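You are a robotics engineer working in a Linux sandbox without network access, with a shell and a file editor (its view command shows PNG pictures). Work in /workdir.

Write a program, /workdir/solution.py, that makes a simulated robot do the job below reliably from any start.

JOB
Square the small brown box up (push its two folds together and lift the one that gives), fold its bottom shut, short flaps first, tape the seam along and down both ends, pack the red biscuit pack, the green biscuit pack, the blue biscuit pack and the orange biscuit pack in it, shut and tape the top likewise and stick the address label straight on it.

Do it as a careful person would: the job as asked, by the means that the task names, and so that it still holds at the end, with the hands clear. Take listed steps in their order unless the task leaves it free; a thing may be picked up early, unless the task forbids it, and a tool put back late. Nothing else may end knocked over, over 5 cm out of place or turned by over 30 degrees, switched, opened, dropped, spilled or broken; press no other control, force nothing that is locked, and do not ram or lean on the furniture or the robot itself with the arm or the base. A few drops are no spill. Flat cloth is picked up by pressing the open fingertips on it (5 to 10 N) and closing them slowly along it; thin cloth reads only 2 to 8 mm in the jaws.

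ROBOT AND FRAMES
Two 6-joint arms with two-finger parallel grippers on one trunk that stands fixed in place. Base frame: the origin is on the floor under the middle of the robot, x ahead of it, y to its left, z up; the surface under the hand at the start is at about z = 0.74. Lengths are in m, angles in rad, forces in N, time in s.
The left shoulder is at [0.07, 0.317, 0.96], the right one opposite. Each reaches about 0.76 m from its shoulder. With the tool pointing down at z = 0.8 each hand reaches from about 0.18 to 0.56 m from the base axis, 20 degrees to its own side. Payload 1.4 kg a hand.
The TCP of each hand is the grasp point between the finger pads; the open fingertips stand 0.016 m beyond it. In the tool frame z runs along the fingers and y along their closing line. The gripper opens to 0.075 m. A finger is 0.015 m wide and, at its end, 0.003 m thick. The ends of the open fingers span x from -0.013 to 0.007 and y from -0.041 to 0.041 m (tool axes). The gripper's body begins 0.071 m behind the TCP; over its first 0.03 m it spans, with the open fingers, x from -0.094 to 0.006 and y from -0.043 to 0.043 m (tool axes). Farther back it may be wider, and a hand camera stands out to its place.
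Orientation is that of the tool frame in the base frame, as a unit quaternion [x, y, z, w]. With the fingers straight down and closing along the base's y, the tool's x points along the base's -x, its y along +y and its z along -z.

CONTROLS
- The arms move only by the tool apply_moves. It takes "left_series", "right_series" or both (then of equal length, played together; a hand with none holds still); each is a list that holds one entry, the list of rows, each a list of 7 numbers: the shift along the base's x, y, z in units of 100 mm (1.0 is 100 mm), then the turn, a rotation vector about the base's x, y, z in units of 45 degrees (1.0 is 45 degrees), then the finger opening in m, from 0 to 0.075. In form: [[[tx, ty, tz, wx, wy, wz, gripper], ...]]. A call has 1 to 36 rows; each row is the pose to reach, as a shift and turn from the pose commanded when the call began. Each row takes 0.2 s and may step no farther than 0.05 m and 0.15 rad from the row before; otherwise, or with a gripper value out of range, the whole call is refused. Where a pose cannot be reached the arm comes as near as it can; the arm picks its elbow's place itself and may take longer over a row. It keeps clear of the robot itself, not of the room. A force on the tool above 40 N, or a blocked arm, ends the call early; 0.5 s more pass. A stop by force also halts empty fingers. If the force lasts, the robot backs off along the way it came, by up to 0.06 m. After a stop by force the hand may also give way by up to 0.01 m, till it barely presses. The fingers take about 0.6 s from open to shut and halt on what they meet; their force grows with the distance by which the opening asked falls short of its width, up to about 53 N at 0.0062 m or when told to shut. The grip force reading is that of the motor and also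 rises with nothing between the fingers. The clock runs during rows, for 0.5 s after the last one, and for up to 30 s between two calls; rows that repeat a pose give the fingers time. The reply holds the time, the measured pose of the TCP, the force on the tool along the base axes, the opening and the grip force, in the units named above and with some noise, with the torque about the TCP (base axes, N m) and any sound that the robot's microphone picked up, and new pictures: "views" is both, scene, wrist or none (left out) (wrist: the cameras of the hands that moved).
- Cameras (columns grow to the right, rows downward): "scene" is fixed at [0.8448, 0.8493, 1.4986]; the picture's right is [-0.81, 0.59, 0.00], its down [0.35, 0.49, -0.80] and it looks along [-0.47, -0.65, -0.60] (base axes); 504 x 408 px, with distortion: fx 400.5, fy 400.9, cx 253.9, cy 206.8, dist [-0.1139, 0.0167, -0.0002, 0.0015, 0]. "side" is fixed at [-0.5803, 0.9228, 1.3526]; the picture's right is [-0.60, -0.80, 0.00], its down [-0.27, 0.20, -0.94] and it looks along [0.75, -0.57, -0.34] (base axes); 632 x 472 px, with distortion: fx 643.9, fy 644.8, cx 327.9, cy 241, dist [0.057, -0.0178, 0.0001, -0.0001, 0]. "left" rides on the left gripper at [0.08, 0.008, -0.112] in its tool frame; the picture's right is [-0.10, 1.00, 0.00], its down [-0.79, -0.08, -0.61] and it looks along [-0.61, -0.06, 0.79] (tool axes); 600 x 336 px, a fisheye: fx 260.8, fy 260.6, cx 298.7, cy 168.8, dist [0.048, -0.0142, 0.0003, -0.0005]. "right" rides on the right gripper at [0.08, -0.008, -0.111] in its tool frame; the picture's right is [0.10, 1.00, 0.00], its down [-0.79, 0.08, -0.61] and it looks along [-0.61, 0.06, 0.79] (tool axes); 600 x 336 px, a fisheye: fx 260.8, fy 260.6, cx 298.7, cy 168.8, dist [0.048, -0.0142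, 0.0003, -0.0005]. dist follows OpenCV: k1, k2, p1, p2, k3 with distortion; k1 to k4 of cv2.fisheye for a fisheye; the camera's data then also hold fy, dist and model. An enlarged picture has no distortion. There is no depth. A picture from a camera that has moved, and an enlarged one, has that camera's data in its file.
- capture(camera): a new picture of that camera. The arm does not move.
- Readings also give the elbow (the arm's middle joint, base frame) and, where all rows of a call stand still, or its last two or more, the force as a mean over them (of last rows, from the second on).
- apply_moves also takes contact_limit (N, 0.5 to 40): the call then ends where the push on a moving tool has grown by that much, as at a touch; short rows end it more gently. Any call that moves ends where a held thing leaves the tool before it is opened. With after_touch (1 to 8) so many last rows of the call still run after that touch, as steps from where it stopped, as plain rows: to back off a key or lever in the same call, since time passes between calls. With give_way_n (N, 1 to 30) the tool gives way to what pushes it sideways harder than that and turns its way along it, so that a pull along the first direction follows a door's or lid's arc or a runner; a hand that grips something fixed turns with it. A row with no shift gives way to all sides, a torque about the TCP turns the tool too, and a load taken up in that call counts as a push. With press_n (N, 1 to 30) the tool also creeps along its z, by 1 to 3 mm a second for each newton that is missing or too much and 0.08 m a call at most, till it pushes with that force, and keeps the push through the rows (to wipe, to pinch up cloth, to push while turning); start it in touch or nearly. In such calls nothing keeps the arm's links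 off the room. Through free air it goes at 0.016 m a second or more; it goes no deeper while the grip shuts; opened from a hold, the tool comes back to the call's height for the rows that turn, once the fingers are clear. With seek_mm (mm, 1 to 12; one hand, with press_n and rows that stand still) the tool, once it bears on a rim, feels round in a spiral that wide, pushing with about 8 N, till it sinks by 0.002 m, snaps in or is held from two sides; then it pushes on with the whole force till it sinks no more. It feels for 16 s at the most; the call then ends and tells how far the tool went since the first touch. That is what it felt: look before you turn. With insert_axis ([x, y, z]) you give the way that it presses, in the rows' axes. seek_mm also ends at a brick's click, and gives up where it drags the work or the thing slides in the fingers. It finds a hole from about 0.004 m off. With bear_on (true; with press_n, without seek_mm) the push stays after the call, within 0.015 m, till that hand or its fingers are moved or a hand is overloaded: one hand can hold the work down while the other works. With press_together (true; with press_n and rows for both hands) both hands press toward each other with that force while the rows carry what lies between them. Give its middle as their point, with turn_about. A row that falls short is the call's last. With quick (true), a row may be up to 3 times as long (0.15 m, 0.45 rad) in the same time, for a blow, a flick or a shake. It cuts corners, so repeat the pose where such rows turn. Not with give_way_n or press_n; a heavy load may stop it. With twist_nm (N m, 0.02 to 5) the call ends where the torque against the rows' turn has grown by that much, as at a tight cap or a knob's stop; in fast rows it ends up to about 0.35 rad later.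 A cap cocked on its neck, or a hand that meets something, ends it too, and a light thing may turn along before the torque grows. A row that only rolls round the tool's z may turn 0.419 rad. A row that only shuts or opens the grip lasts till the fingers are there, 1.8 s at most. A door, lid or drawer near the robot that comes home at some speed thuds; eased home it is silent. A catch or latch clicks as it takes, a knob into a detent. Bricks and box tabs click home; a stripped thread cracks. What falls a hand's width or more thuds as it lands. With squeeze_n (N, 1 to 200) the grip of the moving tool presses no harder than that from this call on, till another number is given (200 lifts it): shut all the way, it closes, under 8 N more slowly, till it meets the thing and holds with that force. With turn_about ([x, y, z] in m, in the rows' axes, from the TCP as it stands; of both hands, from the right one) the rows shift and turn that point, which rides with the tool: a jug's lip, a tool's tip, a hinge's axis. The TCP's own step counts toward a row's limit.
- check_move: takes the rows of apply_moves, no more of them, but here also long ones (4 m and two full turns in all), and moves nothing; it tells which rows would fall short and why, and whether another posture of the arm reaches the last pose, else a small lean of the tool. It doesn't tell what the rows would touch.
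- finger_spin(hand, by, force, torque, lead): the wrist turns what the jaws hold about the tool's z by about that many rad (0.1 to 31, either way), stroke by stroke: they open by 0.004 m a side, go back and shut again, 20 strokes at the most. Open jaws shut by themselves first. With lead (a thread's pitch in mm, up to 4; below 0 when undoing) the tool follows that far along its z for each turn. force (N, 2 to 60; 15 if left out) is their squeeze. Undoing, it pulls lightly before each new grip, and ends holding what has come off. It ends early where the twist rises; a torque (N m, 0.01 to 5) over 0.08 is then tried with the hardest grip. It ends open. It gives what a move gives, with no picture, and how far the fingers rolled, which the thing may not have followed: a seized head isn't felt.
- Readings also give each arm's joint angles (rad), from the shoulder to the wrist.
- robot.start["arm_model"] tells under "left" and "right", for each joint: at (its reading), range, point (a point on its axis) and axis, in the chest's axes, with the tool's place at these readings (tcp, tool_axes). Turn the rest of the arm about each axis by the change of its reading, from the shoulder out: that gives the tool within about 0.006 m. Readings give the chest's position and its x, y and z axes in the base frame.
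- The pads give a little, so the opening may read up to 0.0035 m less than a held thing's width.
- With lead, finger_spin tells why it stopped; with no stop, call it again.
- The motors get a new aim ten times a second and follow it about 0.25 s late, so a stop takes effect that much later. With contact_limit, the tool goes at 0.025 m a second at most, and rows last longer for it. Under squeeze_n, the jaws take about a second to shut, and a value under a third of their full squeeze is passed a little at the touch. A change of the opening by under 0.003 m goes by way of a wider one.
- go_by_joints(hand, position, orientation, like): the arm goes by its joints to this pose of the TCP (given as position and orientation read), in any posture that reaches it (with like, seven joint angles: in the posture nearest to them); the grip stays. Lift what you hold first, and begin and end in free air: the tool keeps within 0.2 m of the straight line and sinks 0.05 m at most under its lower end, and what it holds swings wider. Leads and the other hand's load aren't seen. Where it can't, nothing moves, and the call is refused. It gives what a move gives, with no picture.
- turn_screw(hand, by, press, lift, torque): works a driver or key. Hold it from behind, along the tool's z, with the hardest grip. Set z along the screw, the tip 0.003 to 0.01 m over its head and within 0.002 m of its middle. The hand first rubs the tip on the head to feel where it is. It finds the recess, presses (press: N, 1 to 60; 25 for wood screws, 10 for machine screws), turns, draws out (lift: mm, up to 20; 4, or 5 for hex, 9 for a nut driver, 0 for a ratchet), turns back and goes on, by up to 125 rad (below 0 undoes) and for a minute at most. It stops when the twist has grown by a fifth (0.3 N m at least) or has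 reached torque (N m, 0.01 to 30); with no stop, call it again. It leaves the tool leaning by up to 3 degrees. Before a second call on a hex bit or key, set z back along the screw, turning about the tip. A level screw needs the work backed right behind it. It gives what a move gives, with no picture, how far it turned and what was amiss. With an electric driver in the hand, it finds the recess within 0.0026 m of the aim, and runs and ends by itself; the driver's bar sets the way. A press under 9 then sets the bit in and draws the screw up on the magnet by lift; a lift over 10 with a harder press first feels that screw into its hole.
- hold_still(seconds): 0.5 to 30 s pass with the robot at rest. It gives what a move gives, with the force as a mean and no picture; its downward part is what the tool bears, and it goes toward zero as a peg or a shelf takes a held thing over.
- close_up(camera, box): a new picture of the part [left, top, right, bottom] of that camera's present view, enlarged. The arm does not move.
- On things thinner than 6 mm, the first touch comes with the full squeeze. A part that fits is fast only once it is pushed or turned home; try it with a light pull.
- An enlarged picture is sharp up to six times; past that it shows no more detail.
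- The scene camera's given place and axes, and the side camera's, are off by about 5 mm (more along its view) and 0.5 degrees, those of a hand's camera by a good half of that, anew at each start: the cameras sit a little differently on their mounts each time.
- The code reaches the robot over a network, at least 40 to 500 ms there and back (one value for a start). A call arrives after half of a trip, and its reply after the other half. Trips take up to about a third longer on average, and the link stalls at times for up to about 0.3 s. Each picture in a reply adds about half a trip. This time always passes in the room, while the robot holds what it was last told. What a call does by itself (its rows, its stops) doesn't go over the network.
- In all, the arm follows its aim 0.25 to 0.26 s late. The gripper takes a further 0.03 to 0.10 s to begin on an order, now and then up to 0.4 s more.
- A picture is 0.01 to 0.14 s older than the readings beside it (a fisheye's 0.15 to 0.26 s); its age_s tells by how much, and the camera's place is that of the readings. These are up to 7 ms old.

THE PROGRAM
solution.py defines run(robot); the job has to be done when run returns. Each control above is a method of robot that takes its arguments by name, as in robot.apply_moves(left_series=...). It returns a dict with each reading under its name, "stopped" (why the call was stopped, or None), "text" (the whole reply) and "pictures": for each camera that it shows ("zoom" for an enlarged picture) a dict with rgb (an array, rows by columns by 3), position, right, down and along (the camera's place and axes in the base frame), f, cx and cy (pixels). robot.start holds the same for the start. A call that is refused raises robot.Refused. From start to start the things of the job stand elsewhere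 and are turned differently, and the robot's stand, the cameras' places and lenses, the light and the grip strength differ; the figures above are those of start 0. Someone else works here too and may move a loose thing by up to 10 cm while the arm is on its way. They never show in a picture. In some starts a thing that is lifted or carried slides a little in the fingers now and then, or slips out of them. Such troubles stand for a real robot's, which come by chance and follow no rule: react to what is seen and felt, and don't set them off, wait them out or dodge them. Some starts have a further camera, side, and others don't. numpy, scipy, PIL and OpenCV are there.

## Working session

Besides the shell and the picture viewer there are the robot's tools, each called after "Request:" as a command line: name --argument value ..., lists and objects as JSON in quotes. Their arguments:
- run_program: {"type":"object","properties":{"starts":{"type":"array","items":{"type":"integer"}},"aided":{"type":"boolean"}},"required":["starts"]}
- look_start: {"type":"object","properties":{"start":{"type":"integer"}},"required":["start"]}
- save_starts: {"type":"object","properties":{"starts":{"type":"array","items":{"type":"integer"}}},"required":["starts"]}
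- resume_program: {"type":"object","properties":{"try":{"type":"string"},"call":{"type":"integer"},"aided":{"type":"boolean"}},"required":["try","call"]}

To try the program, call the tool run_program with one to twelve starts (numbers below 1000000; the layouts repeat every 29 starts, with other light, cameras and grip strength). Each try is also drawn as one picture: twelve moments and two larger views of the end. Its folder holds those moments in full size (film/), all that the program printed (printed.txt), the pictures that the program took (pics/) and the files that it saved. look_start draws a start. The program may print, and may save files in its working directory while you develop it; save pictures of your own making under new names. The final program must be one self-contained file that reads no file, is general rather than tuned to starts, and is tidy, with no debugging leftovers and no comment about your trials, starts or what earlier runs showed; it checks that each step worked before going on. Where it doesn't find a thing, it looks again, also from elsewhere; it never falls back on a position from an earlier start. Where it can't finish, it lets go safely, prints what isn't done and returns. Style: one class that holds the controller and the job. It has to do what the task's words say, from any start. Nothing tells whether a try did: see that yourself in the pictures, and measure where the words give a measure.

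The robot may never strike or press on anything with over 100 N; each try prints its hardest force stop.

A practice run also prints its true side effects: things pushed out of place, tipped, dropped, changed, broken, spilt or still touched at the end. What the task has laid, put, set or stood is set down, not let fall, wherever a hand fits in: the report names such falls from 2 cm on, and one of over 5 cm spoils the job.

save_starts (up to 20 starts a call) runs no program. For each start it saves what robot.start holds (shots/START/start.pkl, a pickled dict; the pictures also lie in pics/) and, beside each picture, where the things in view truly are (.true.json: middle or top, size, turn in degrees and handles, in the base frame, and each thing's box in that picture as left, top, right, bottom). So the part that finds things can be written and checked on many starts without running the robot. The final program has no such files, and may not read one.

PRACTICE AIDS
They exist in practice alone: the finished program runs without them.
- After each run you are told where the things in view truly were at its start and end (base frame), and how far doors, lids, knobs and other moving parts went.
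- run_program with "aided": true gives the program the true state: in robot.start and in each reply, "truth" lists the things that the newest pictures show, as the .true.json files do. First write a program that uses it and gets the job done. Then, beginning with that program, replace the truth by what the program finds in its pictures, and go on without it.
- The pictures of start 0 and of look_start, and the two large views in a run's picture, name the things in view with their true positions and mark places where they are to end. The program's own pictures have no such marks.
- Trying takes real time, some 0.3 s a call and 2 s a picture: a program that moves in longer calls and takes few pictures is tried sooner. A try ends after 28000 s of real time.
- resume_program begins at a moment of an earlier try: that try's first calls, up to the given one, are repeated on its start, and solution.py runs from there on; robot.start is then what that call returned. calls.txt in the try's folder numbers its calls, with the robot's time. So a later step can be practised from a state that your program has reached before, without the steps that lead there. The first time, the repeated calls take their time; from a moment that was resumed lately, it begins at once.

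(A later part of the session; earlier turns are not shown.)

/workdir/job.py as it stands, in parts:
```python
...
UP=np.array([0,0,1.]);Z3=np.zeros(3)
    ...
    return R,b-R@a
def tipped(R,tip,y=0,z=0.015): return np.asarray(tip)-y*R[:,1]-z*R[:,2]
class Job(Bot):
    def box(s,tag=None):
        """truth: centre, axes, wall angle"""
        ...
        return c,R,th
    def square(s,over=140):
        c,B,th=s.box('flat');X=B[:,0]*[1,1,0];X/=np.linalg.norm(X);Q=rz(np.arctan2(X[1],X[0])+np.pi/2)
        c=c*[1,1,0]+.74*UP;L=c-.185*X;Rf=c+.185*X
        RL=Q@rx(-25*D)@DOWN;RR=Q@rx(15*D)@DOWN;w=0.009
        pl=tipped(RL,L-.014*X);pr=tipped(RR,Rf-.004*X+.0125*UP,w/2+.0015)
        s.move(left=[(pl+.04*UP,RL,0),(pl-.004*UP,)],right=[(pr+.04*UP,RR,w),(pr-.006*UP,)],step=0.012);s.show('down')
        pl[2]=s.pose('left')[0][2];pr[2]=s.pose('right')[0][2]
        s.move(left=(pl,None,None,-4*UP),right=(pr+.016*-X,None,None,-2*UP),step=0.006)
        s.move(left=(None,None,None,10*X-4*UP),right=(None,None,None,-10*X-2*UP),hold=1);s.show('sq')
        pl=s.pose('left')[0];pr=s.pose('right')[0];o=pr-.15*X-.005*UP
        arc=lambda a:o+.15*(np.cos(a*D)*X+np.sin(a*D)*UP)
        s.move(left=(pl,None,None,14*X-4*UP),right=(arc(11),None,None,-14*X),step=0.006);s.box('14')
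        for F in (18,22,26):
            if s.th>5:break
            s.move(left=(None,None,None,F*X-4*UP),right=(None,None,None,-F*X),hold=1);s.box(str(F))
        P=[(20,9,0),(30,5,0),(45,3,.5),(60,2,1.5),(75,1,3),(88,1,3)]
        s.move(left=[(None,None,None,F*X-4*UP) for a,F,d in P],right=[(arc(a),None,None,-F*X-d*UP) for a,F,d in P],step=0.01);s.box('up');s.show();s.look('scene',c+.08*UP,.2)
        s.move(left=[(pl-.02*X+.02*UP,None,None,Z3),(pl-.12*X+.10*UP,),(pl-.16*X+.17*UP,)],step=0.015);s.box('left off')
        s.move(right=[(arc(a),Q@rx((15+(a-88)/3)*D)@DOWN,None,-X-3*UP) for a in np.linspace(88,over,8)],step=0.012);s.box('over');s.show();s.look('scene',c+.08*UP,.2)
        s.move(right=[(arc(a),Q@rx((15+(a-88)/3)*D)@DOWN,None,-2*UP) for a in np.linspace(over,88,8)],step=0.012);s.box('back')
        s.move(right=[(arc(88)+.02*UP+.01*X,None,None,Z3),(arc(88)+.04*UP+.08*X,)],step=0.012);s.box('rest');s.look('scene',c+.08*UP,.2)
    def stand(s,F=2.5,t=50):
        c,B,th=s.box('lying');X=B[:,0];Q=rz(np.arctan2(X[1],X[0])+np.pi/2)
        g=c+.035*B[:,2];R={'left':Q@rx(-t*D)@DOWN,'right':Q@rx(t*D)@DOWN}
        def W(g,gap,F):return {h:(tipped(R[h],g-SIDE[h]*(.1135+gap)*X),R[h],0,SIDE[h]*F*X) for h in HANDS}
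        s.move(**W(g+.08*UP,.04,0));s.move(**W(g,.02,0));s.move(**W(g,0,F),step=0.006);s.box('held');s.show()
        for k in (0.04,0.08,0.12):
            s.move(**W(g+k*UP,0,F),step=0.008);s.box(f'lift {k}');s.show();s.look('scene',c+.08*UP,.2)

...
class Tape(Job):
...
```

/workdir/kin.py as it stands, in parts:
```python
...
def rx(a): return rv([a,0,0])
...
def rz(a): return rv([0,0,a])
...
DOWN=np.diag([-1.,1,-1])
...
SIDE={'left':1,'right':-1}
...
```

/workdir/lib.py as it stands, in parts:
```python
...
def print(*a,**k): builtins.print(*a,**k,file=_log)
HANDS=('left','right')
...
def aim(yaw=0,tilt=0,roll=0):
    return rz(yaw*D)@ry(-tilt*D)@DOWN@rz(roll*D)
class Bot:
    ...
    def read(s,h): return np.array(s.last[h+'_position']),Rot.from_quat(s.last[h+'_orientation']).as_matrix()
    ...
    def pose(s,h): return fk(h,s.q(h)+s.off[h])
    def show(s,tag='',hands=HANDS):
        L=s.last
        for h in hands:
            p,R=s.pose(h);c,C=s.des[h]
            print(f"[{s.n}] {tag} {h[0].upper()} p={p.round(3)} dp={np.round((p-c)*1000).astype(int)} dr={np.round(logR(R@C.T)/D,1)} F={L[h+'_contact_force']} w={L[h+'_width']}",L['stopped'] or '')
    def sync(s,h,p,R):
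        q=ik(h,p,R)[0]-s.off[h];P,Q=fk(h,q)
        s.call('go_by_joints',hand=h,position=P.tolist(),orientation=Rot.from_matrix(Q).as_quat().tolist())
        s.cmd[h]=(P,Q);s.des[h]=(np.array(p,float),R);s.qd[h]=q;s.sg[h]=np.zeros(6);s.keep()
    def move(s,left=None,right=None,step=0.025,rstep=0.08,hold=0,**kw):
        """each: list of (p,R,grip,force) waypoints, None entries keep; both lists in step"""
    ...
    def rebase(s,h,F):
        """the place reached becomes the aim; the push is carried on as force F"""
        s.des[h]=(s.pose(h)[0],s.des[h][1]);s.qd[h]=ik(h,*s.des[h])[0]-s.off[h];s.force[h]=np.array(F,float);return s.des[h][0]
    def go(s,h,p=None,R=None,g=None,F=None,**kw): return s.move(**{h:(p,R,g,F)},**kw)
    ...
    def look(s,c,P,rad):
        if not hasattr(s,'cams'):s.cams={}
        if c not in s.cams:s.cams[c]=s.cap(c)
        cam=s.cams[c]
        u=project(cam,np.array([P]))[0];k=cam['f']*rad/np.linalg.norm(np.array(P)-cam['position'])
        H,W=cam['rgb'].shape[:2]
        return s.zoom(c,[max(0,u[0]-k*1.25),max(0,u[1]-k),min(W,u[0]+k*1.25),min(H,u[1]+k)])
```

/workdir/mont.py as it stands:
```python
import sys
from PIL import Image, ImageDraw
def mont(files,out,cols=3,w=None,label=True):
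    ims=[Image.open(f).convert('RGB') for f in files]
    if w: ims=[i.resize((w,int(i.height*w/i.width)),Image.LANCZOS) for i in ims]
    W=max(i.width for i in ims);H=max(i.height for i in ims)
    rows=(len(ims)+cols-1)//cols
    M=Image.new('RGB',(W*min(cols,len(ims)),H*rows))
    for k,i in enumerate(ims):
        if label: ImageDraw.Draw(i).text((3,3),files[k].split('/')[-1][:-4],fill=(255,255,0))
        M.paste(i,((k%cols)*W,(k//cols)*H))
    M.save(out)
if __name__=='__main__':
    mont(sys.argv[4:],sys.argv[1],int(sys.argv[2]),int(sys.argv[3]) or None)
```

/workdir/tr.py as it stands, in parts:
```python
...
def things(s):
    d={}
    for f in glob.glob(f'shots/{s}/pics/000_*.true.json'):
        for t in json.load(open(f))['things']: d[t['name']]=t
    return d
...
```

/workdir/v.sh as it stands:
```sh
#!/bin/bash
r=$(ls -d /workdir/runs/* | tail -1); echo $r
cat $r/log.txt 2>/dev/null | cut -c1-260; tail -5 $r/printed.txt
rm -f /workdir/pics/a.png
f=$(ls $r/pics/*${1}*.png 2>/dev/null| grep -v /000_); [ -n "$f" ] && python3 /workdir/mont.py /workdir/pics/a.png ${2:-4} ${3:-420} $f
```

View /workdir/pics/a.png

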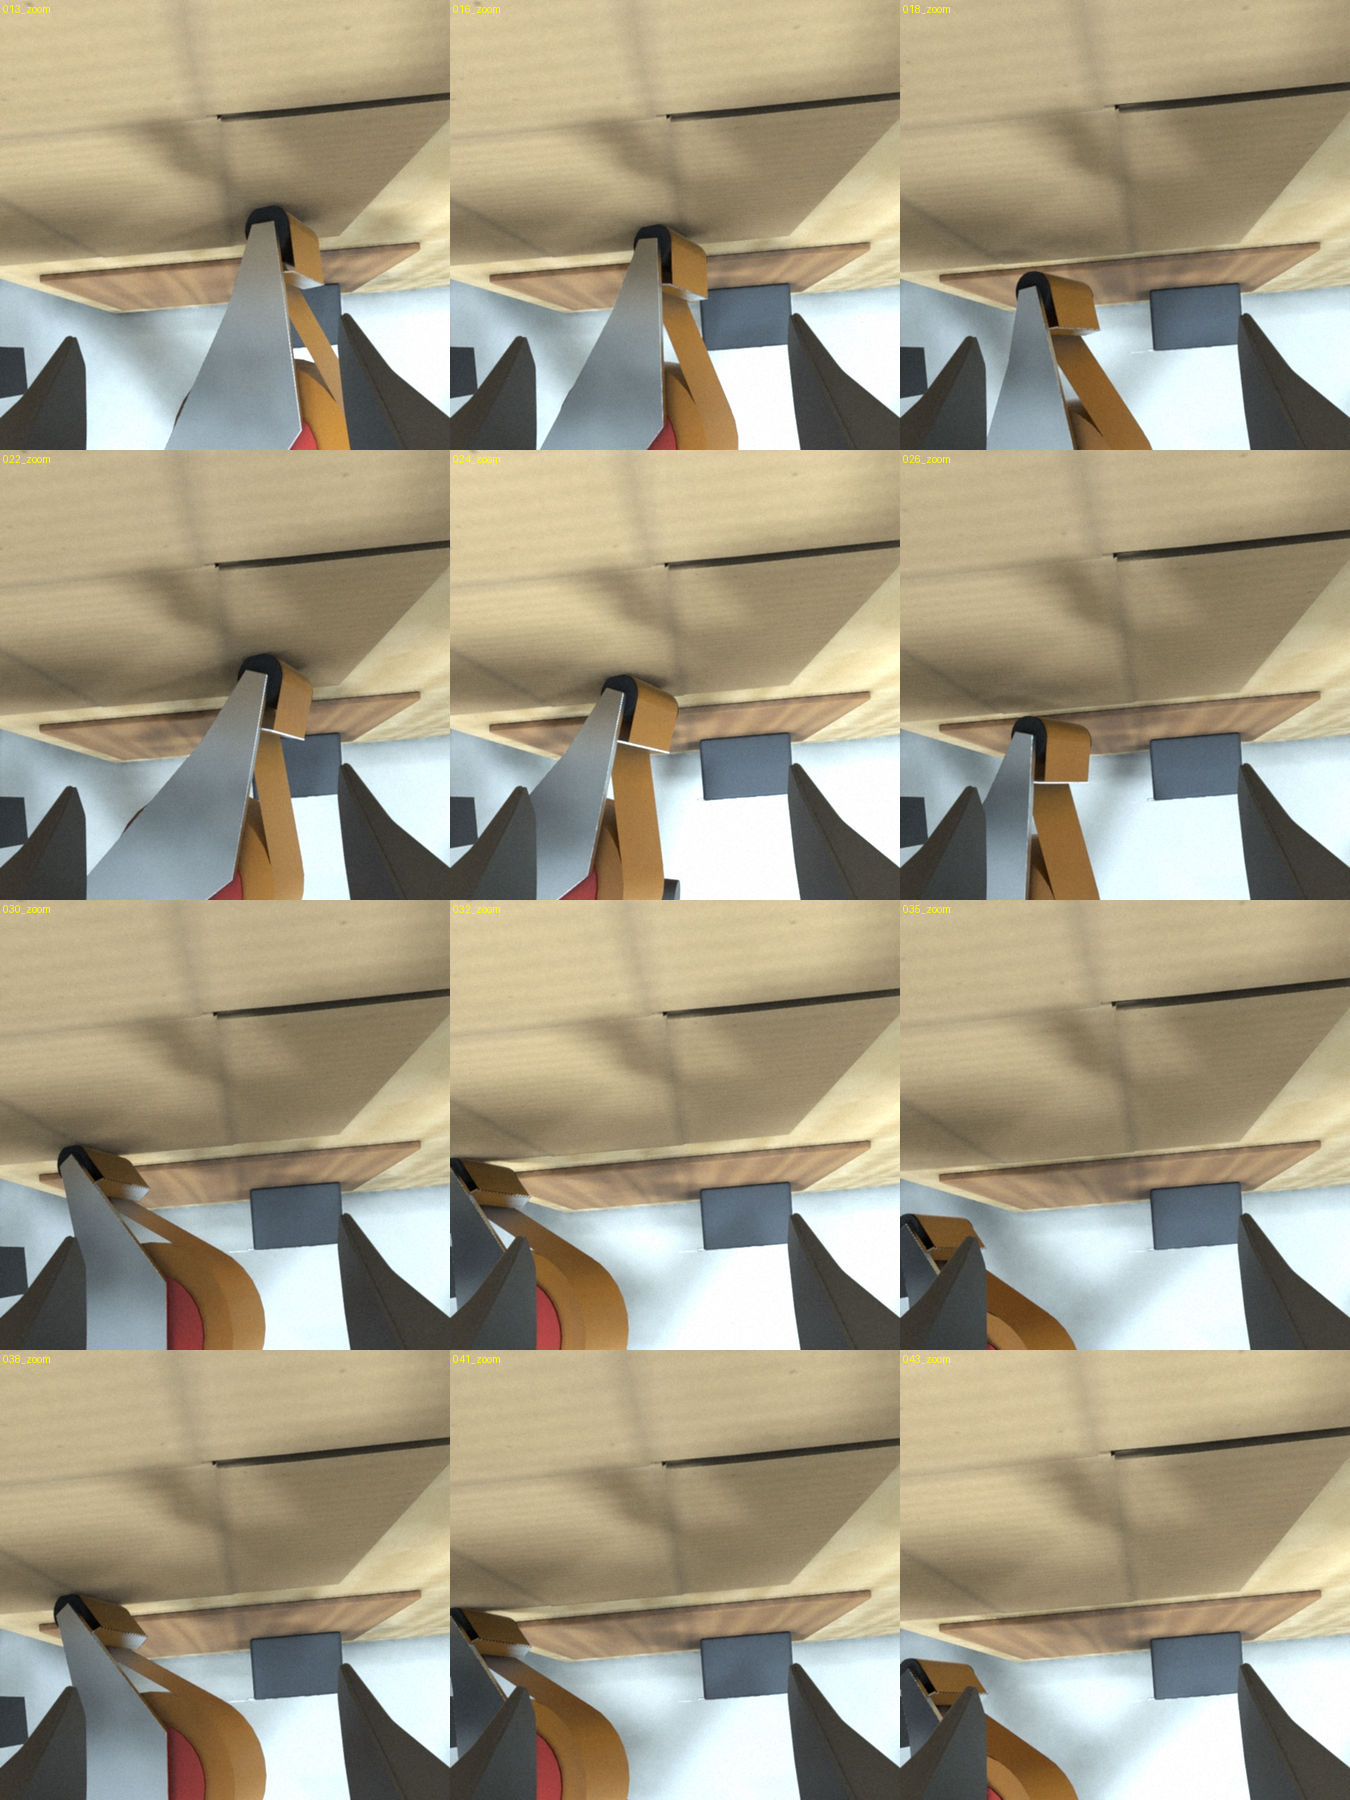

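```bash
cd /workdir
python3 - <<'E'
s=open('job.py').read()
a=s.index("    def square(");b=s.index("    def stand(")
s=s[:a]+'''    def square(s,over=145):
        c,B,th=s.box('flat');X=B[:,0]*[1,1,0];X/=np.linalg.norm(X);Q=rz(np.arctan2(X[1],X[0])+np.pi/2)
        c=c*[1,1,0]+.74*UP;L=c-.185*X;Rf=c+.185*X
        RL=Q@rx(-25*D)@DOWN;RR=Q@rx(15*D)@DOWN;w=.02
        pl=tipped(RL,L-.012*X);pr=tipped(RR,Rf-(w/2)*X+.0125*UP,w/2+.0015)
        s.move(left=(pl+.05*UP,RL,0),right=(pr+.05*UP,RR,w))
        s.move(left=(pl-.010*UP,),right=(pr-.016*UP,),step=0.01);s.show('down')
        s.go('right',s.des['right'][0]-(.035+w/2)*X,step=0.008)
        s.rebase('left',3*X-5*UP);s.rebase('right',-5*X-3*UP)
        s.move(left=(None,None,None,10*X-6*UP),right=(None,None,None,-10*X-3*UP),hold=1);s.show('sq')
        pl=s.pose('left')[0];pr=s.pose('right')[0];o=pr-.15*X-.005*UP
        arc=lambda a:o+.15*(np.cos(a*D)*X+np.sin(a*D)*UP)
        s.move(left=(None,None,None,10*X-6*UP),right=(s.des['right'][0]+.025*UP,None,None,-10*X),step=0.006);s.box('10')
        for F in (14,18,22,26):
            if s.th>5:break
            s.move(left=(None,None,None,F*X-6*UP),right=(None,None,None,-F*X),hold=1);s.box(str(F))
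        if s.th<=5:return False
        s.show('open')
        P=[(20,10,0),(30,6,0),(45,3.5,.5),(60,2.5,1.5),(75,2,3),(88,2,4)]
        s.move(left=[(None,None,None,min(F,4)*X-4*UP) for a,F,d in P],right=[(arc(a),None,None,-F*X-d*UP) for a,F,d in P],step=0.01);s.box('up');s.show();s.look('scene',c+.08*UP,.2)
        s.move(left=[(pl-.02*X+.02*UP,None,None,Z3),(pl-.12*X+.10*UP,),(pl-.17*X+.17*UP,)],step=0.015);s.box('left off')
        W=lambda a,F:(arc(a),Q@rx((15+(a-88)/3)*D)@DOWN,None,F)
        s.move(right=[W(a,-(over-a)/30*X-(2.5+(over-a)/30)*UP) for a in np.linspace(88,over,8)],step=0.012);s.box('over');s.show();s.look('scene',c+.08*UP,.2)
        s.move(right=[W(a,-2*UP) for a in np.linspace(over,88,8)],step=0.012);s.box('back')
        s.move(right=[(arc(88)+.02*UP+.01*X,None,None,Z3),(arc(88)+.04*UP+.08*X,)],step=0.012);s.box('rest');s.look('scene',c+.08*UP,.2)
        return True
'''+s[b:]
open('job.py','w').write(s)
E
cat > solution.py <<'E'
import sys,os
sys.path.insert(0,'/workdir')
from job import *
def run(robot):
    s=Tape(robot,3)
    s.sync('right',[.36,-.15,.9],aim(0,10));s.sync('left',[.36,.3,.9],aim(0,10))
    s.square()
E
sed -i 's/if s.th<=5:return False/if s.th<=5 and type(s.r).__name__!="Mock":return False/' job.py; python3 mock.py 3
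```

```text
  !! margin right -0.182 [45. 74. 13. 79. 84. 50.] | before: [19] up: c=[0.418 0.061 0.746] X=[-0.01 
  !! margin right -0.336 [49. 80. 13. 63. 75. 56.] | before: [25] over: c=[0.418 0.061 0.746] X=[-0.0
  !! margin right -0.336 [49. 78. 13. 66. 77. 54.] | before: [28] back: c=[0.418 0.061 0.746] X=[-0.0
  !! margin right -0.186 [43. 68. 13. 86. 83. 47.] | before: [30] rest: c=[0.418 0.061 0.746] X=[-0.0
mock ok, time 32
```

```bash
cd /workdir; python3 - <<'E'
s=open('job.py').read()
a=s.index("    def square(")
s=s[:a]+'''    def slide(s,goal=(.42,-.005),yaw=-90):
        for i in range(6):
            c,B,th=s.box('blank');c=c*[1,1,0]+.752*UP
            a=(yaw*D-np.arctan2(B[1,0],B[0,0])+np.pi)%(2*np.pi)-np.pi;d=np.r_[goal-c[:2],0]
            if abs(a)<3*D and np.linalg.norm(d)<.01 or(i and type(s.r).__name__=='Mock'):break
            a=np.clip(a,-50*D,50*D)
            def W(f,z,F=0):
                o={}
                for h in HANDS:
                    Q=rz(a*(f-.5));R=Q@rx(-SIDE[h]*15*D)@DOWN
                    o[h]=(tipped(R,c+f*d+Q@[0,SIDE[h]*.09,z]),R,0,-F*UP)
                return o
            s.move(**W(0,.04));s.move(**W(0,-.008),step=.012)
            s.move(**{h:[W(f,-.008,1)[h] for f in np.linspace(0,1,6)] for h in HANDS},step=.012,rstep=.05);s.show('slid')
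            s.move(**W(1,.04))
'''+s[a:]
open('job.py','w').write(s)
E
sed -i 's/    s.square()/    s.slide();s.square()/' solution.py; python3 mock.py 3
```

```text
  !! margin right -0.182 [45. 74. 13. 79. 84. 50.] | before: [25] up: c=[0.418 0.061 0.746] X=[-0.01 
  !! margin right -0.336 [49. 80. 13. 63. 75. 56.] | before: [31] over: c=[0.418 0.061 0.746] X=[-0.0
  !! margin right -0.336 [49. 78. 13. 66. 77. 54.] | before: [34] back: c=[0.418 0.061 0.746] X=[-0.0
  !! margin right -0.186 [43. 68. 13. 86. 83. 47.] | before: [36] rest: c=[0.418 0.061 0.746] X=[-0.0
mock ok, time 39
```

Request:
run_program --starts '[3]' --aided true

```text
start 3: the program ran to its end; ended at 54 s after 47 calls; force stops 1, the hardest at 40 N; side effects: none; picture: runs/025_start3/film.png
truly, at the start (base frame, m): small brown box middle [0.419, 0.136, 0.742], turned -91.0 degrees; red biscuit pack middle [0.389, 0.399, 0.767], turned 106.0 degrees; small brown box inside top [0.376, 0.136, 0.818], turned -91.0 degrees; green biscuit pack middle [0.478, 0.433, 0.767], turned 109.0 degrees; blue biscuit pack middle [0.338, 0.533, 0.767], turned 112.0 degrees; orange biscuit pack middle [0.427, 0.567, 0.767], turned 115.0 degrees; address label middle [0.5, -0.435, 0.823], turned -90.0 degrees; small brown box back bottom flap middle [0.331, -0.014, 0.751], turned to 0.0 degrees (shut 90.0, open 0.0); small brown box front bottom flap middle [0.332, 0.136, 0.742], turned to 0.1 degrees (shut 90.0, open 0.0); small brown box left bottom flap middle [0.336, 0.171, 0.748], turned to 0.0 degrees (shut 90.0, open 0.0); small brown box back wall middle [0.417, -0.014, 0.751], turned to 178.0 degrees (shut 90.0, open 0.0); small brown box left wall middle [0.419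, 0.171, 0.748], turned to 2.0 degrees (shut 90.0, open 0.0); small brown box back top flap middle [0.504, -0.015, 0.751], turned to 0.0 degrees (shut 90.0, open 0.0); small brown box front top flap middle [0.505, 0.135, 0.742], turned to 0.1 degrees (shut 90.0, open 0.0); small brown box left top flap middle [0.501, 0.17, 0.748], turned to 0.0 degrees (shut 90.0, open 0.0); pack board middle [0.408, 0.483, 0.744], turned 21.0 degrees
truly, at the end (base frame, m): small brown box middle [0.414, 0.04, 0.742], turned -89.0 degrees; red biscuit pack middle [0.389, 0.399, 0.767], turned 106.0 degrees; small brown box inside top [0.372, 0.039, 0.818], turned -89.0 degrees; green biscuit pack middle [0.478, 0.433, 0.767], turned 109.0 degrees; blue biscuit pack middle [0.338, 0.533, 0.767], turned 112.0 degrees; orange biscuit pack middle [0.427, 0.567, 0.767], turned 115.0 degrees; address label middle [0.502, -0.448, 0.823], turned -89.0 degrees; small brown box left wall middle [0.414, 0.075, 0.748], turned to 2.0 degrees (shut 90.0, open 0.0); small brown box left bottom flap middle [0.331, 0.073, 0.748], turned to 0.0 degrees (shut 90.0, open 0.0); small brown box left top flap middle [0.496, 0.076, 0.748], turned to 0.0 degrees (shut 90.0, open 0.0); small brown box front bottom flap middle [0.328, 0.038, 0.742], turned to 0.1 degrees (shut 90.0, open 0.0); small brown box front top flap middle [0.5, 0.041, 0.742], turned to 0.1 degrees (shut 90.0, open 0.0); small brown box back wall middle [0.417, -0.11, 0.751], turned to 178.0 degrees (shut 90.0, open 0.0); small brown box back bottom flap middle [0.33, -0.112, 0.751], turned to 0.0 degrees (shut 90.0, open 0.0); small brown box back top flap middle [0.503, -0.109, 0.751], turned to 0.1 degrees (shut 90.0, open 0.0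); red tape gun middle [0.453, -0.293, 0.777], turned 1.0 degrees
truly, parts that move: small brown box back bottom flap turns from 90 (shut) to 0 (open) degrees: 0 at the start, 0 to 0 on the way, 0 at the end; small brown box front bottom flap turns from 90 (shut) to 0 (open) degrees: 0.1 at the start, 0.1 to 0.1 on the way, 0.1 at the end; small brown box left bottom flap turns from 90 (shut) to 0 (open) degrees: 0 at the start, 0 to 0 on the way, 0 at the end; small brown box back wall turns from 90 (shut) to 0 (open) degrees: 178 at the start, 178 to 178 on the way, 178 at the end; small brown box left wall turns from 90 (shut) to 0 (open) degrees: 2 at the start, 2 to 2 on the way, 2 at the end; small brown box back top flap turns from 90 (shut) to 0 (open) degrees: 0 at the start, 0 to 0.1 on the way, 0.1 at the end; small brown box front top flap turns from 90 (shut) to 0 (open) degrees: 0.1 at the start, 0.1 to 0.1 on the way, 0.1 at the end; small brown box left top flap turns from 90 (shut) to 0 (open) degrees: 0 at the start, 0 to 0 on the way, 0 at the end
```

```bash
cd /workdir; ./v.sh zoom 3 450
```

```text
/workdir/runs/025_start3
[3] blank: c=[0.418 0.061 0.746] X=[-0.01 -1.    0.  ] Z=[-1.    0.01  0.  ] th=2.0 Bb=0 Bt=0 Fb=0 Lb=0 Lt=0
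[6] slid L p=[0.421 0.098 0.766] dp=[2 9 7] dr=[1.6 0.2 0.8] F=[-6.6, 5.2, 7.1] w=0.0 
[6] slid R p=[ 0.423 -0.084  0.77 ] dp=[ 2 15 11] dr=[ 4.2 -0.4  0.5] F=[6.0, 4.1, 4.2] w=0.0 
[8] blank: c=[0.424 0.013 0.746] X=[-0. -1.  0.] Z=[-1.  0.  0.] th=2.0 Bb=0 Bt=0 Fb=0 Ft=0 Lb=0 Lt=0
[11] slid L p=[0.423 0.099 0.765] dp=[ 3 10  7] dr=[1.3 0.3 0.9] F=[-6.2, 5.9, 7.4] w=0.0 
[11] slid R p=[ 0.423 -0.085  0.77 ] dp=[ 3 14 11] dr=[ 3.5 -0.8  0.4] F=[5.1, 5.7, 4.0] w=0.0 
[13] blank: c=[0.424 0.01  0.746] X=[-0. -1.  0.] Z=[-1. -0. -0.] th=2.0 Bb=0 Bt=0 Fb=0 Ft=0 Lb=0 Lt=0
[16] slid L p=[0.422 0.097 0.766] dp=[2 8 7] dr=[1.3 0.4 0.8] F=[-5.7, 6.1, 7.0] w=0.0 
[16] slid R p=[ 0.422 -0.089  0.77 ] dp=[ 2 10 12] dr=[ 3.  -0.8  0.3] F=[5.8, 3.9, 4.5] w=0.0 
[18] blank: c=[0.423 0.009 0.746] X=[-0.01 -1.    0.  ] Z=[-1.    0.01 -0.  ] th=2.0 Bb=0 Bt=0 Fb=0 Ft=0 Lb=0 Lt=0
[21] slid L p=[0.419 0.1   0.765] dp=[-1 12  6] dr=[0.8 0.7 1. ] F=[-6.7, 6.7, 8.7] w=0.0 
[21] slid R p=[ 0.422 -0.089  0.77 ] dp=[ 2 10 11] dr=[ 2.4 -0.5  0.1] F=[5.6, 3.2, 5.1] w=0.0 
[23] blank: c=[0.423 0.008 0.746] X=[-0.01 -1.    0.  ] Z=[-1.    0.01  0.  ] th=2.0 Bb=0 Bt=0 Fb=0 Ft=0 Lb=0 Lt=0
[26] slid L p=[0.42  0.101 0.766] dp=[ 1 12  7] dr=[1.1 0.8 1.1] F=[5.8, 2.9, 8.7] w=0.0 
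[26] slid R p=[ 0.421 -0.09   0.77 ] dp=[ 0  9 11] dr=[ 2.5 -0.1  0.3] F=[5.6, 3.5, 3.7] w=0.0 
[28] blank: c=[0.423 0.007 0.746] X=[-0.01 -1.    0.  ] Z=[-1.    0.01 -0.  ] th=2.0 Bb=0 Bt=0 Fb=0 Ft=0 Lb=0 Lt=0
[31] slid L p=[0.42  0.101 0.765] dp=[ 0 12  7] dr=[0.9 1.  1. ] F=[3.3, 3.8, 8.7] w=0.0 
[31] slid R p=[ 0.423 -0.092  0.77 ] dp=[ 3  7 12] dr=[ 2.4 -0.6  0.1] F=[6.3, 2.8, 4.7] w=0.0 
[33] flat: c=[0.422 0.006 0.746] X=[-0.01 -1.    0.  ] Z=[-1.    0.01 -0.  ] th=2.0 Bb=0 Bt=0 Fb=0 Ft=0 Lb=0 Lt=0
[35] down L p=[0.423 0.21  0.753] dp=[-2  1  9] dr=[-0.6  0.2 -0.1] F=[-0.6, 1.2, 6.8] w=0.0 
[35] down R p=[ 0.42  -0.178  0.77 ] dp=[ 0  6 22] dr=[ 2.1 -0.9  0.7] F=[-3.3, 0.2, 13.5] w=0.0199 
[37] sq L p=[0.423 0.201 0.752] dp=[-1 -9 -1] dr=[-3.2 -0.3 -0.3] F=[1.4, 9.7, 12.1] w=0.0 
[37] sq R p=[ 0.43  -0.125  0.771] dp=[ 7 35  6] dr=[ 5.9 -1.4  0.2] F=[-6.5, -3.5, 2.7] w=0.0203 
[39] 10: c=[ 0.423 -0.003  0.747] X=[-0.01 -1.   -0.01] Z=[-1.    0.01 -0.  ] th=2.0 Bb=0 Bt=0 Fb=0 Ft=0 Lb=0 Lt=0
  TEXT ['stopped in row 3 (left hand): the force on the tool passed its limit at 40 N (the readings are from after the stop); the commanded pose is now the measured one']
[41] 14: c=[ 0.42  -0.024  0.746] X=[ 0. -1.  0.] Z=[-1. -0.  0.] th=2.0 Bb=0 Bt=0 Fb=0 Ft=0 Lb=0 Lt=0
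[43] 18: c=[ 0.419 -0.025  0.746] X=[ 0. -1.  0.] Z=[-1. -0.  0.] th=2.0 Bb=0 Bt=0 Fb=0 Ft=0 Lb=0 Lt=0
[45] 22: c=[ 0.419 -0.025  0.746] X=[ 0. -1.  0.] Z=[-1. -0.  0.] th=2.0 Bb=0 Bt=0 Fb=0 Ft=0 Lb=0 Lt=0
[47] 26: c=[ 0.416 -0.035  0.746] X=[ 0.02 -1.    0.  ] Z=[-1.   -0.02  0.  ] th=2.0 Bb=0 Bt=0 Fb=0 Ft=0 Lb=0 Lt=0
```

View /workdir/pics/a.png

```text
The path /workdir/pics/a.png does not exist. Please provide a valid path.
```

```bash
cd /workdir; python3 - <<'E'
s=open('job.py').read()
a=s.index("        RL=Q@rx(-25*D)@DOWN;RR=Q@rx(15*D)@DOWN;w=.02");b=s.index("        s.rebase('left',3*X-5*UP)")
s=s[:a]+'''        RL=Q@rx(-25*D)@DOWN;RR=Q@rx(15*D)@DOWN;w=.015;wide=.05
        pl=tipped(RL,L-.014*X);pr=tipped(RR,Rf+.02*X+.003*UP,-wide/2)
        s.move(left=(pl+.05*UP,RL,0),right=(pr+.05*UP,RR,wide))
        s.move(left=(pl-.008*UP,),right=(pr-.008*UP,),step=0.01);s.show('down')
        s.go('right',s.des['right'][0]-.05*X,step=0.008);s.show('felt');s.box('felt')
        p,R=s.pose('right');tip=p+.016*R[:,2]-wide/2*R[:,1]
        pr=tipped(RR,tip+.007*X+.008*UP,-w/2)
        s.move(right=[(p+.008*X,),(p+.008*X+.03*UP,),(pr+.015*UP,RR,w),(pr+.015*UP,)],step=.01)
        s.go('right',pr-.016*UP,step=.008);s.show('down2')
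        s.go('right',s.des['right'][0]-.025*X,step=0.008);s.show('in')
'''+s[b:]
s=s.replace("o[h]=(tipped(R,c+f*d+Q@[0,SIDE[h]*.09,z]),R,0,-F*UP)","o[h]=(tipped(R,c+f*d+Q@[0,SIDE[h]*.09,z]),R,0,F*(3*unit(d+np.cross(a*UP,Q@[0,SIDE[h]*.09,0]))-UP))")
s=s.replace("def tipped(","def unit(v):return v/(np.linalg.norm(v)+1e-9)\ndef tipped(")
s=s.replace("            if s.th>5:break\n","            if s.th>5 or (pr-s.pose('right')[0])@X-(s.pose('left')[0]-pl)@-X>.012:break\n")
open('job.py','w').write(s)
E
python3 mock.py 3 | tail -1
```

```text
mock ok, time 40
```

Request:
run_program --starts '[3]' --aided true

```text
start 3: the program ran to its end; ended at 39 s after 31 calls; force stops 0; side effects: order carton is still touched; picture: runs/026_start3/film.png
truly, at the start (base frame, m): small brown box middle [0.419, 0.136, 0.742], turned -91.0 degrees; red biscuit pack middle [0.389, 0.399, 0.767], turned 106.0 degrees; small brown box inside top [0.376, 0.136, 0.818], turned -91.0 degrees; green biscuit pack middle [0.478, 0.433, 0.767], turned 109.0 degrees; blue biscuit pack middle [0.338, 0.533, 0.767], turned 112.0 degrees; orange biscuit pack middle [0.427, 0.567, 0.767], turned 115.0 degrees; address label middle [0.5, -0.435, 0.823], turned -90.0 degrees; small brown box back bottom flap middle [0.331, -0.014, 0.751], turned to 0.0 degrees (shut 90.0, open 0.0); small brown box front bottom flap middle [0.332, 0.136, 0.742], turned to 0.1 degrees (shut 90.0, open 0.0); small brown box left bottom flap middle [0.336, 0.171, 0.748], turned to 0.0 degrees (shut 90.0, open 0.0); small brown box back wall middle [0.417, -0.014, 0.751], turned to 178.0 degrees (shut 90.0, open 0.0); small brown box left wall middle [0.419, 0.171, 0.748], turned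 to 2.0 degrees (shut 90.0, open 0.0); small brown box back top flap middle [0.504, -0.015, 0.751], turned to 0.0 degrees (shut 90.0, open 0.0); small brown box front top flap middle [0.505, 0.135, 0.742], turned to 0.1 degrees (shut 90.0, open 0.0); small brown box left top flap middle [0.501, 0.17, 0.748], turned to 0.0 degrees (shut 90.0, open 0.0); pack board middle [0.408, 0.483, 0.744], turned 21.0 degrees
truly, at the end (base frame, m): small brown box middle [0.426, 0.055, 0.742], turned -89.0 degrees; red biscuit pack middle [0.389, 0.399, 0.767], turned 106.0 degrees; small brown box inside top [0.384, 0.055, 0.818], turned -89.0 degrees; green biscuit pack middle [0.478, 0.433, 0.767], turned 109.0 degrees; blue biscuit pack middle [0.338, 0.533, 0.767], turned 112.0 degrees; orange biscuit pack middle [0.427, 0.567, 0.767], turned 115.0 degrees; address label middle [0.5, -0.435, 0.823], turned -90.0 degrees; small brown box back wall middle [0.428, -0.094, 0.751], turned to 178.0 degrees (shut 90.0, open 0.0); small brown box left wall middle [0.425, 0.091, 0.748], turned to 2.0 degrees (shut 90.0, open 0.0); small brown box back top flap middle [0.515, -0.093, 0.751], turned to 0.0 degrees (shut 90.0, open 0.0); small brown box back bottom flap middle [0.342, -0.096, 0.751], turned to 0.0 degrees (shut 90.0, open 0.0); small brown box left bottom flap middle [0.343, 0.089, 0.748], turned to 0.0 degrees (shut 90.0, open 0.0); small brown box left top flap middle [0.508, 0.092, 0.748], turned to 0.0 degrees (shut 90.0, open 0.0); small brown box front bottom flap middle [0.34, 0.054, 0.742], turned to 0.1 degrees (shut 90.0, open 0.0); small brown box front top flap middle [0.512, 0.057, 0.742], turned to 0.1 degrees (shut 90.0, open 0.0); red tape gun middle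 [0.453, -0.28, 0.777], turned 0.0 degrees
truly, parts that move: small brown box back bottom flap turns from 90 (shut) to 0 (open) degrees: 0 at the start, 0 to 0 on the way, 0 at the end; small brown box front bottom flap turns from 90 (shut) to 0 (open) degrees: 0.1 at the start, 0.1 to 0.1 on the way, 0.1 at the end; small brown box left bottom flap turns from 90 (shut) to 0 (open) degrees: 0 at the start, 0 to 0 on the way, 0 at the end; small brown box back wall turns from 90 (shut) to 0 (open) degrees: 178 at the start, 178 to 178 on the way, 178 at the end; small brown box left wall turns from 90 (shut) to 0 (open) degrees: 2 at the start, 2 to 2 on the way, 2 at the end; small brown box back top flap turns from 90 (shut) to 0 (open) degrees: 0 at the start, 0 to 0 on the way, 0 at the end; small brown box front top flap turns from 90 (shut) to 0 (open) degrees: 0.1 at the start, 0.1 to 0.1 on the way, 0.1 at the end; small brown box left top flap turns from 90 (shut) to 0 (open) degrees: 0 at the start, 0 to 0 on the way, 0 at the end
```

```bash
cd /workdir; ./v.sh zoom 3 450
```

```text
/workdir/runs/026_start3
[3] blank: c=[0.418 0.061 0.746] X=[-0.01 -1.    0.  ] Z=[-1.    0.01  0.  ] th=2.0 Bb=0 Bt=0 Fb=0 Lb=0 Lt=0
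[6] slid L p=[0.422 0.083 0.766] dp=[ 2 -6  8] dr=[-1.6 -0.   0.4] F=[-6.9, 4.5, 5.3] w=0.0 
[6] slid R p=[ 0.425 -0.092  0.77 ] dp=[ 5  7 11] dr=[ 2.  -0.6  0.2] F=[6.0, 4.8, 5.5] w=0.0 
[8] blank: c=[0.424 0.005 0.746] X=[ 0.02 -1.    0.  ] Z=[-1.   -0.02 -0.  ] th=2.0 Bb=0 Bt=0 Fb=0 Ft=0 Lb=0 Lt=0
[11] slid L p=[0.421 0.087 0.766] dp=[ 0 -2  8] dr=[-0.3  0.4  0.1] F=[-6.1, 4.4, 4.3] w=0.0 
[11] slid R p=[ 0.42  -0.093  0.769] dp=[ 1  6 11] dr=[ 1.9 -0.2 -0.3] F=[5.4, 5.8, 5.2] w=0.0 
[13] blank: c=[ 0.424 -0.004  0.746] X=[-0.06 -1.    0.  ] Z=[-1.    0.06  0.  ] th=2.0 Bb=0 Bt=0 Fb=0 Ft=0 Lb=0 Lt=0
[16] slid L p=[0.411 0.088 0.766] dp=[-6  0  7] dr=[-0.6  1.3  0.5] F=[8.1, 0.3, 4.2] w=0.0 
[16] slid R p=[ 0.425 -0.102  0.769] dp=[ 2 -3 11] dr=[ 0.2  0.  -0.1] F=[-10.6, -2.7, 6.8] w=0.0 
[18] blank: c=[ 0.422 -0.005  0.746] X=[ 0.04 -1.    0.  ] Z=[-1.   -0.04 -0.  ] th=2.0 Bb=0 Bt=0 Fb=0 Ft=0 Lb=0 Lt=0
[19] flat: c=[ 0.422 -0.005  0.746] X=[ 0.04 -1.    0.  ] Z=[-1.   -0.04 -0.  ] th=2.0 Bb=0 Bt=0 Fb=0 Ft=0 Lb=0 Lt=0
[21] down L p=[0.41  0.2   0.753] dp=[-3  0  7] dr=[-0.8  0.3 -0.5] F=[0.3, 0.5, 7.5] w=0.0 
[21] down R p=[ 0.431 -0.177  0.789] dp=[ 1 12 33] dr=[ 4.2 -0.4  0.7] F=[-1.5, 2.0, 16.9] w=0.0496 
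[22] felt L p=[0.411 0.2   0.753] dp=[-2 -1  7] dr=[-1.1  0.2 -0.4] F=[-0.4, -0.2, 7.7] w=0.0 
[22] felt R p=[ 0.437 -0.152  0.77 ] dp=[  9 -12  14] dr=[-2.1 -1.5 -0.9] F=[-8.2, -5.7, 9.4] w=0.0505 
[23] felt: c=[0.421 0.001 0.747] X=[ 0.05 -1.   -0.04] Z=[-1.   -0.05 -0.  ] th=2.0 Bb=0 Bt=0 Fb=0 Ft=0 Lb=0 Lt=0
[25] down2 L p=[0.41  0.199 0.753] dp=[-3 -1  7] dr=[-1.4  0.2 -0.4] F=[-0.6, 1.1, 7.1] w=0.0 
[25] down2 R p=[ 0.437 -0.176  0.766] dp=[-1  0  9] dr=[ 0.6 -0.1  0.4] F=[-1.5, 0.0, 8.0] w=0.0146 
[26] in L p=[0.41  0.2   0.752] dp=[-3  0  7] dr=[-1.4  0.4 -0.3] F=[-0.6, 1.5, 9.0] w=0.0 
[26] in R p=[ 0.441 -0.161  0.766] dp=[  4 -10   9] dr=[-1.1 -0.2 -1. ] F=[-8.8, -5.3, 6.2] w=0.015 
[27] sq L p=[0.411 0.19  0.753] dp=[ 1 -9  1] dr=[-3.6 -0.6 -0.6] F=[0.7, 6.4, 7.2] w=0.0 
[27] sq R p=[ 0.446 -0.12   0.771] dp=[ 5 40  5] dr=[ 7.3 -1.4  0.4] F=[-5.9, -3.4, 2.9] w=0.0148 
[29] 10: c=[ 0.422 -0.013  0.746] X=[ 0.05 -1.    0.  ] Z=[-1.   -0.05  0.  ] th=2.0 Bb=0 Bt=0 Fb=0 Ft=0 Lb=0 Lt=0
[31] 14: c=[ 0.427 -0.019  0.746] X=[ 0.01 -1.    0.  ] Z=[-1.   -0.01 -0.  ] th=2.0 Bb=0 Bt=0 Fb=0 Ft=0 Lb=0 Lt=0
```

```bash
cd /workdir; cat tr.py; python3 - <<'E'
from tr import *
import numpy as np,cv2
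from kin import *
W=420;H=230
im=np.full((H*3,W*4,3),255,np.uint8)
for s in range(12):
    T=things(s);ox,oy=(s%4)*W,(s//4)*H
    px=lambda p:(int(ox+(0.75-p[1])*300),int(oy+(0.85-p[0])*300))
    def rect(c,yaw,L,Wd,col):
        P=np.array([[L,Wd,0],[-L,Wd,0],[-L,-Wd,0],[L,-Wd,0]])/2@rz(yaw*D).T+[c[0],c[1],0]
        cv2.polylines(im,[np.array([px(p) for p in P])],True,col,1);return P
    cv2.line(im,px([.23,.72]),px([.23,-.6]),(0,0,0));cv2.line(im,px([.2,0]),px([.8,0]),(200,200,200));cv2.putText(im,str(s),(ox+5,oy+20),0,.6,(0,0,0))
    for y in(.3,-.3):cv2.circle(im,px([.1,y]),3,(0,0,0),-1)
    lab=T['address label'];g=T.get('red tape gun');pk=[t for n,t in T.items() if 'biscuit' in n and 'goal' not in n]
    b=T['small brown box'];v=np.array(T['small brown box back wall']['pivot'])-b['centre'];yaw=np.arctan2(v[1],v[0])
    c=np.array(b['centre'])+.075*rz(yaw)[:,0];rect(c,yaw/D,.372,.247,(150,100,0));cv2.circle(im,px(c+.185*rz(yaw)[:,0]),3,(255,0,0),-1)
    ymin=min(rect(t['centre'],t['yaw'],*t['size'][:2],(0,150,0))[:,1].min() for t in pk)
    for n in('pack board','tape board','label feeder','address label','red tape gun'):
        if n in T:rect(T[n]['centre'],T[n]['yaw'],*T[n]['size'][:2],(255,0,0) if 'gun' in n else (0,0,255))
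    print(s,'blank',c[:2].round(2),round(yaw/D),'label',lab['centre'][:2],lab['yaw'],'gun',g and (g['centre'][:2],g['yaw']),'packs ymin',round(ymin,2),'x',[t['centre'][0] for t in pk],'ymax',max(t['centre'][1] for t in pk))
cv2.imwrite('pics/a.png',im[...,::-1])
E
```

```text
import json,glob,pickle,numpy as np
def things(s):
    d={}
    for f in glob.glob(f'shots/{s}/pics/000_*.true.json'):
        for t in json.load(open(f))['things']: d[t['name']]=t
    return d
if __name__=='__main__':
  names=set()
  for s in range(12):
    d=things(s); names|=set(d)
    st=pickle.load(open(f'shots/{s}/start.pkl','rb'))
    print(s,list(st['pictures']),'scene',st['pictures']['scene']['position'],st['pictures']['scene']['f'],st['pictures']['scene']['rgb'].shape,'L',st['left_position'],'R',st['right_position'],st['chest position'])
    for n in ['small brown box inside','address label','pack board','red biscuit pack']:
        t=d.get(n,{}); print('    ',n,t.get('centre',t.get('top')),t.get('size'),t.get('yaw'))
    for n in ['right wall','back wall','left wall']:
        t=d.get('small brown box '+n,{}); print('    ',n,t.get('centre'),t.get('pivot'),t.get('axis'),t.get('now'))
  print(sorted(names))Traceback (most recent call last):
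  File "<stdin>", line 15, in <module>
KeyError: 'small brown box'
```

View /workdir/pics/a.png

```text
The path /workdir/pics/a.png does not exist. Please provide a valid path.
```

```bash
cd /workdir; cat > lay.py <<'E'
from tr import *
import numpy as np,cv2
from kin import *
W=420;H=230
im=np.full((H*3,W*4,3),255,np.uint8)
for s in range(12):
    T=things(s);ox,oy=(s%4)*W,(s//4)*H
    px=lambda p:(int(ox+(0.75-p[1])*300),int(oy+(0.85-p[0])*300))
    def rect(c,yaw,L,Wd,col):
        P=np.array([[L,Wd,0],[-L,Wd,0],[-L,-Wd,0],[L,-Wd,0]])/2@rz(yaw*D).T+[c[0],c[1],0]
        cv2.polylines(im,[np.array([px(p) for p in P])],True,col,1);return P
    cv2.line(im,px([.23,.72]),px([.23,-.6]),(0,0,0));cv2.line(im,px([.2,0]),px([.8,0]),(200,200,200));cv2.putText(im,str(s),(ox+5,oy+20),0,.6,(0,0,0))
    for y in(.3,-.3):cv2.circle(im,px([.1,y]),3,(0,0,0),-1)
    lab=T.get('address label');g=T.get('red tape gun');pk=[t for n,t in T.items() if 'biscuit' in n and 'goal' not in n]
    b=T['small brown box back wall'];v=np.array(b['pivot'])-b['centre'];yaw=np.arctan2(v[1],v[0])
    c=np.array(b['centre'])-.075*rz(yaw)[:,0];rect(c,yaw/D,.372,.247,(150,100,0));cv2.circle(im,px(c+.185*rz(yaw)[:,0]),3,(255,0,0),-1)
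    ymin=min(rect(t['centre'],t['yaw'],*t['size'][:2],(0,150,0))[:,1].min() for t in pk)
    for n in('pack board','tape board','label feeder','address label','red tape gun'):
        if n in T:rect(T[n]['centre'],T[n]['yaw'],*T[n]['size'][:2],(255,0,0) if 'gun' in n else (0,0,255))
    print(s,'blank',c[:2].round(2),round(yaw/D),'label',lab and (lab['centre'][:2],lab['yaw']),'gun',g and (g['centre'][:2],g['yaw']),'packs ymin',round(ymin,2),'x',[t['centre'][0] for t in pk],'ymax',max(t['centre'][1] for t in pk))
cv2.imwrite('pics/a.png',im[...,::-1])
E
python3 lay.py
```

```text
0 blank [0.47 0.14] 178 label ([0.495, -0.437], -89.0) gun None packs ymin 0.35 x [0.498, 0.542, 0.37, 0.413] ymax 0.553
1 blank [ 0.44 -0.02] -90 label ([0.5, -0.485], -90.0) gun None packs ymin 0.27 x [0.437, 0.532, 0.418, 0.513] ymax 0.48
2 blank [0.52 0.08] -76 label ([0.549, -0.392], -98.0) gun ([0.524, -0.225], -3.0) packs ymin 0.32 x [0.532, 0.626, 0.562, 0.656] ymax 0.529
3 blank [0.42 0.06] -91 label ([0.5, -0.435], -90.0) gun None packs ymin 0.35 x [0.389, 0.478, 0.338, 0.427] ymax 0.567
4 blank [0.45 0.13] -98 label ([0.534, -0.34], -91.0) gun ([0.492, -0.177], 4.0) packs ymin 0.37 x [0.399, 0.401, 0.543, 0.545] ymax 0.499
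5 blank [ 0.48 -0.  ] -89 label ([0.55, -0.439], -93.0) gun None packs ymin 0.29 x [0.591, 0.562, 0.454, 0.425] ymax 0.468
6 blank [0.53 0.1 ] -73 label ([0.535, -0.385], -88.0) gun ([0.482, -0.224], 7.0) packs ymin 0.38 x [0.533, 0.449, 0.602, 0.517] ymax 0.61
7 blank [0.45 0.07] -119 label ([0.496, -0.378], -88.0) gun ([0.445, -0.217], 7.0) packs ymin 0.34 x [0.379, 0.457, 0.464, 0.541] ymax 0.563
8 blank [0.52 0.01] -96 label ([0.523, -0.432], -89.0) gun ([0.475, -0.271], 6.0) packs ymin 0.35 x [0.442, 0.361, 0.519, 0.439] ymax 0.579
9 blank [ 0.45 -0.01] -119 label ([0.551, -0.531], -88.0) gun ([0.498, -0.371], 7.0) packs ymin 0.27 x [0.414, 0.508, 0.442, 0.536] ymax 0.48
10 blank [0.44 0.05] -80 label ([0.503, -0.435], -90.0) gun None packs ymin 0.28 x [0.376, 0.468, 0.417, 0.509] ymax 0.501
11 blank [0.51 0.02] -14 label ([0.575, -0.533], -86.0) gun None packs ymin 0.28 x [0.504, 0.41, 0.476, 0.382] ymax 0.488
```

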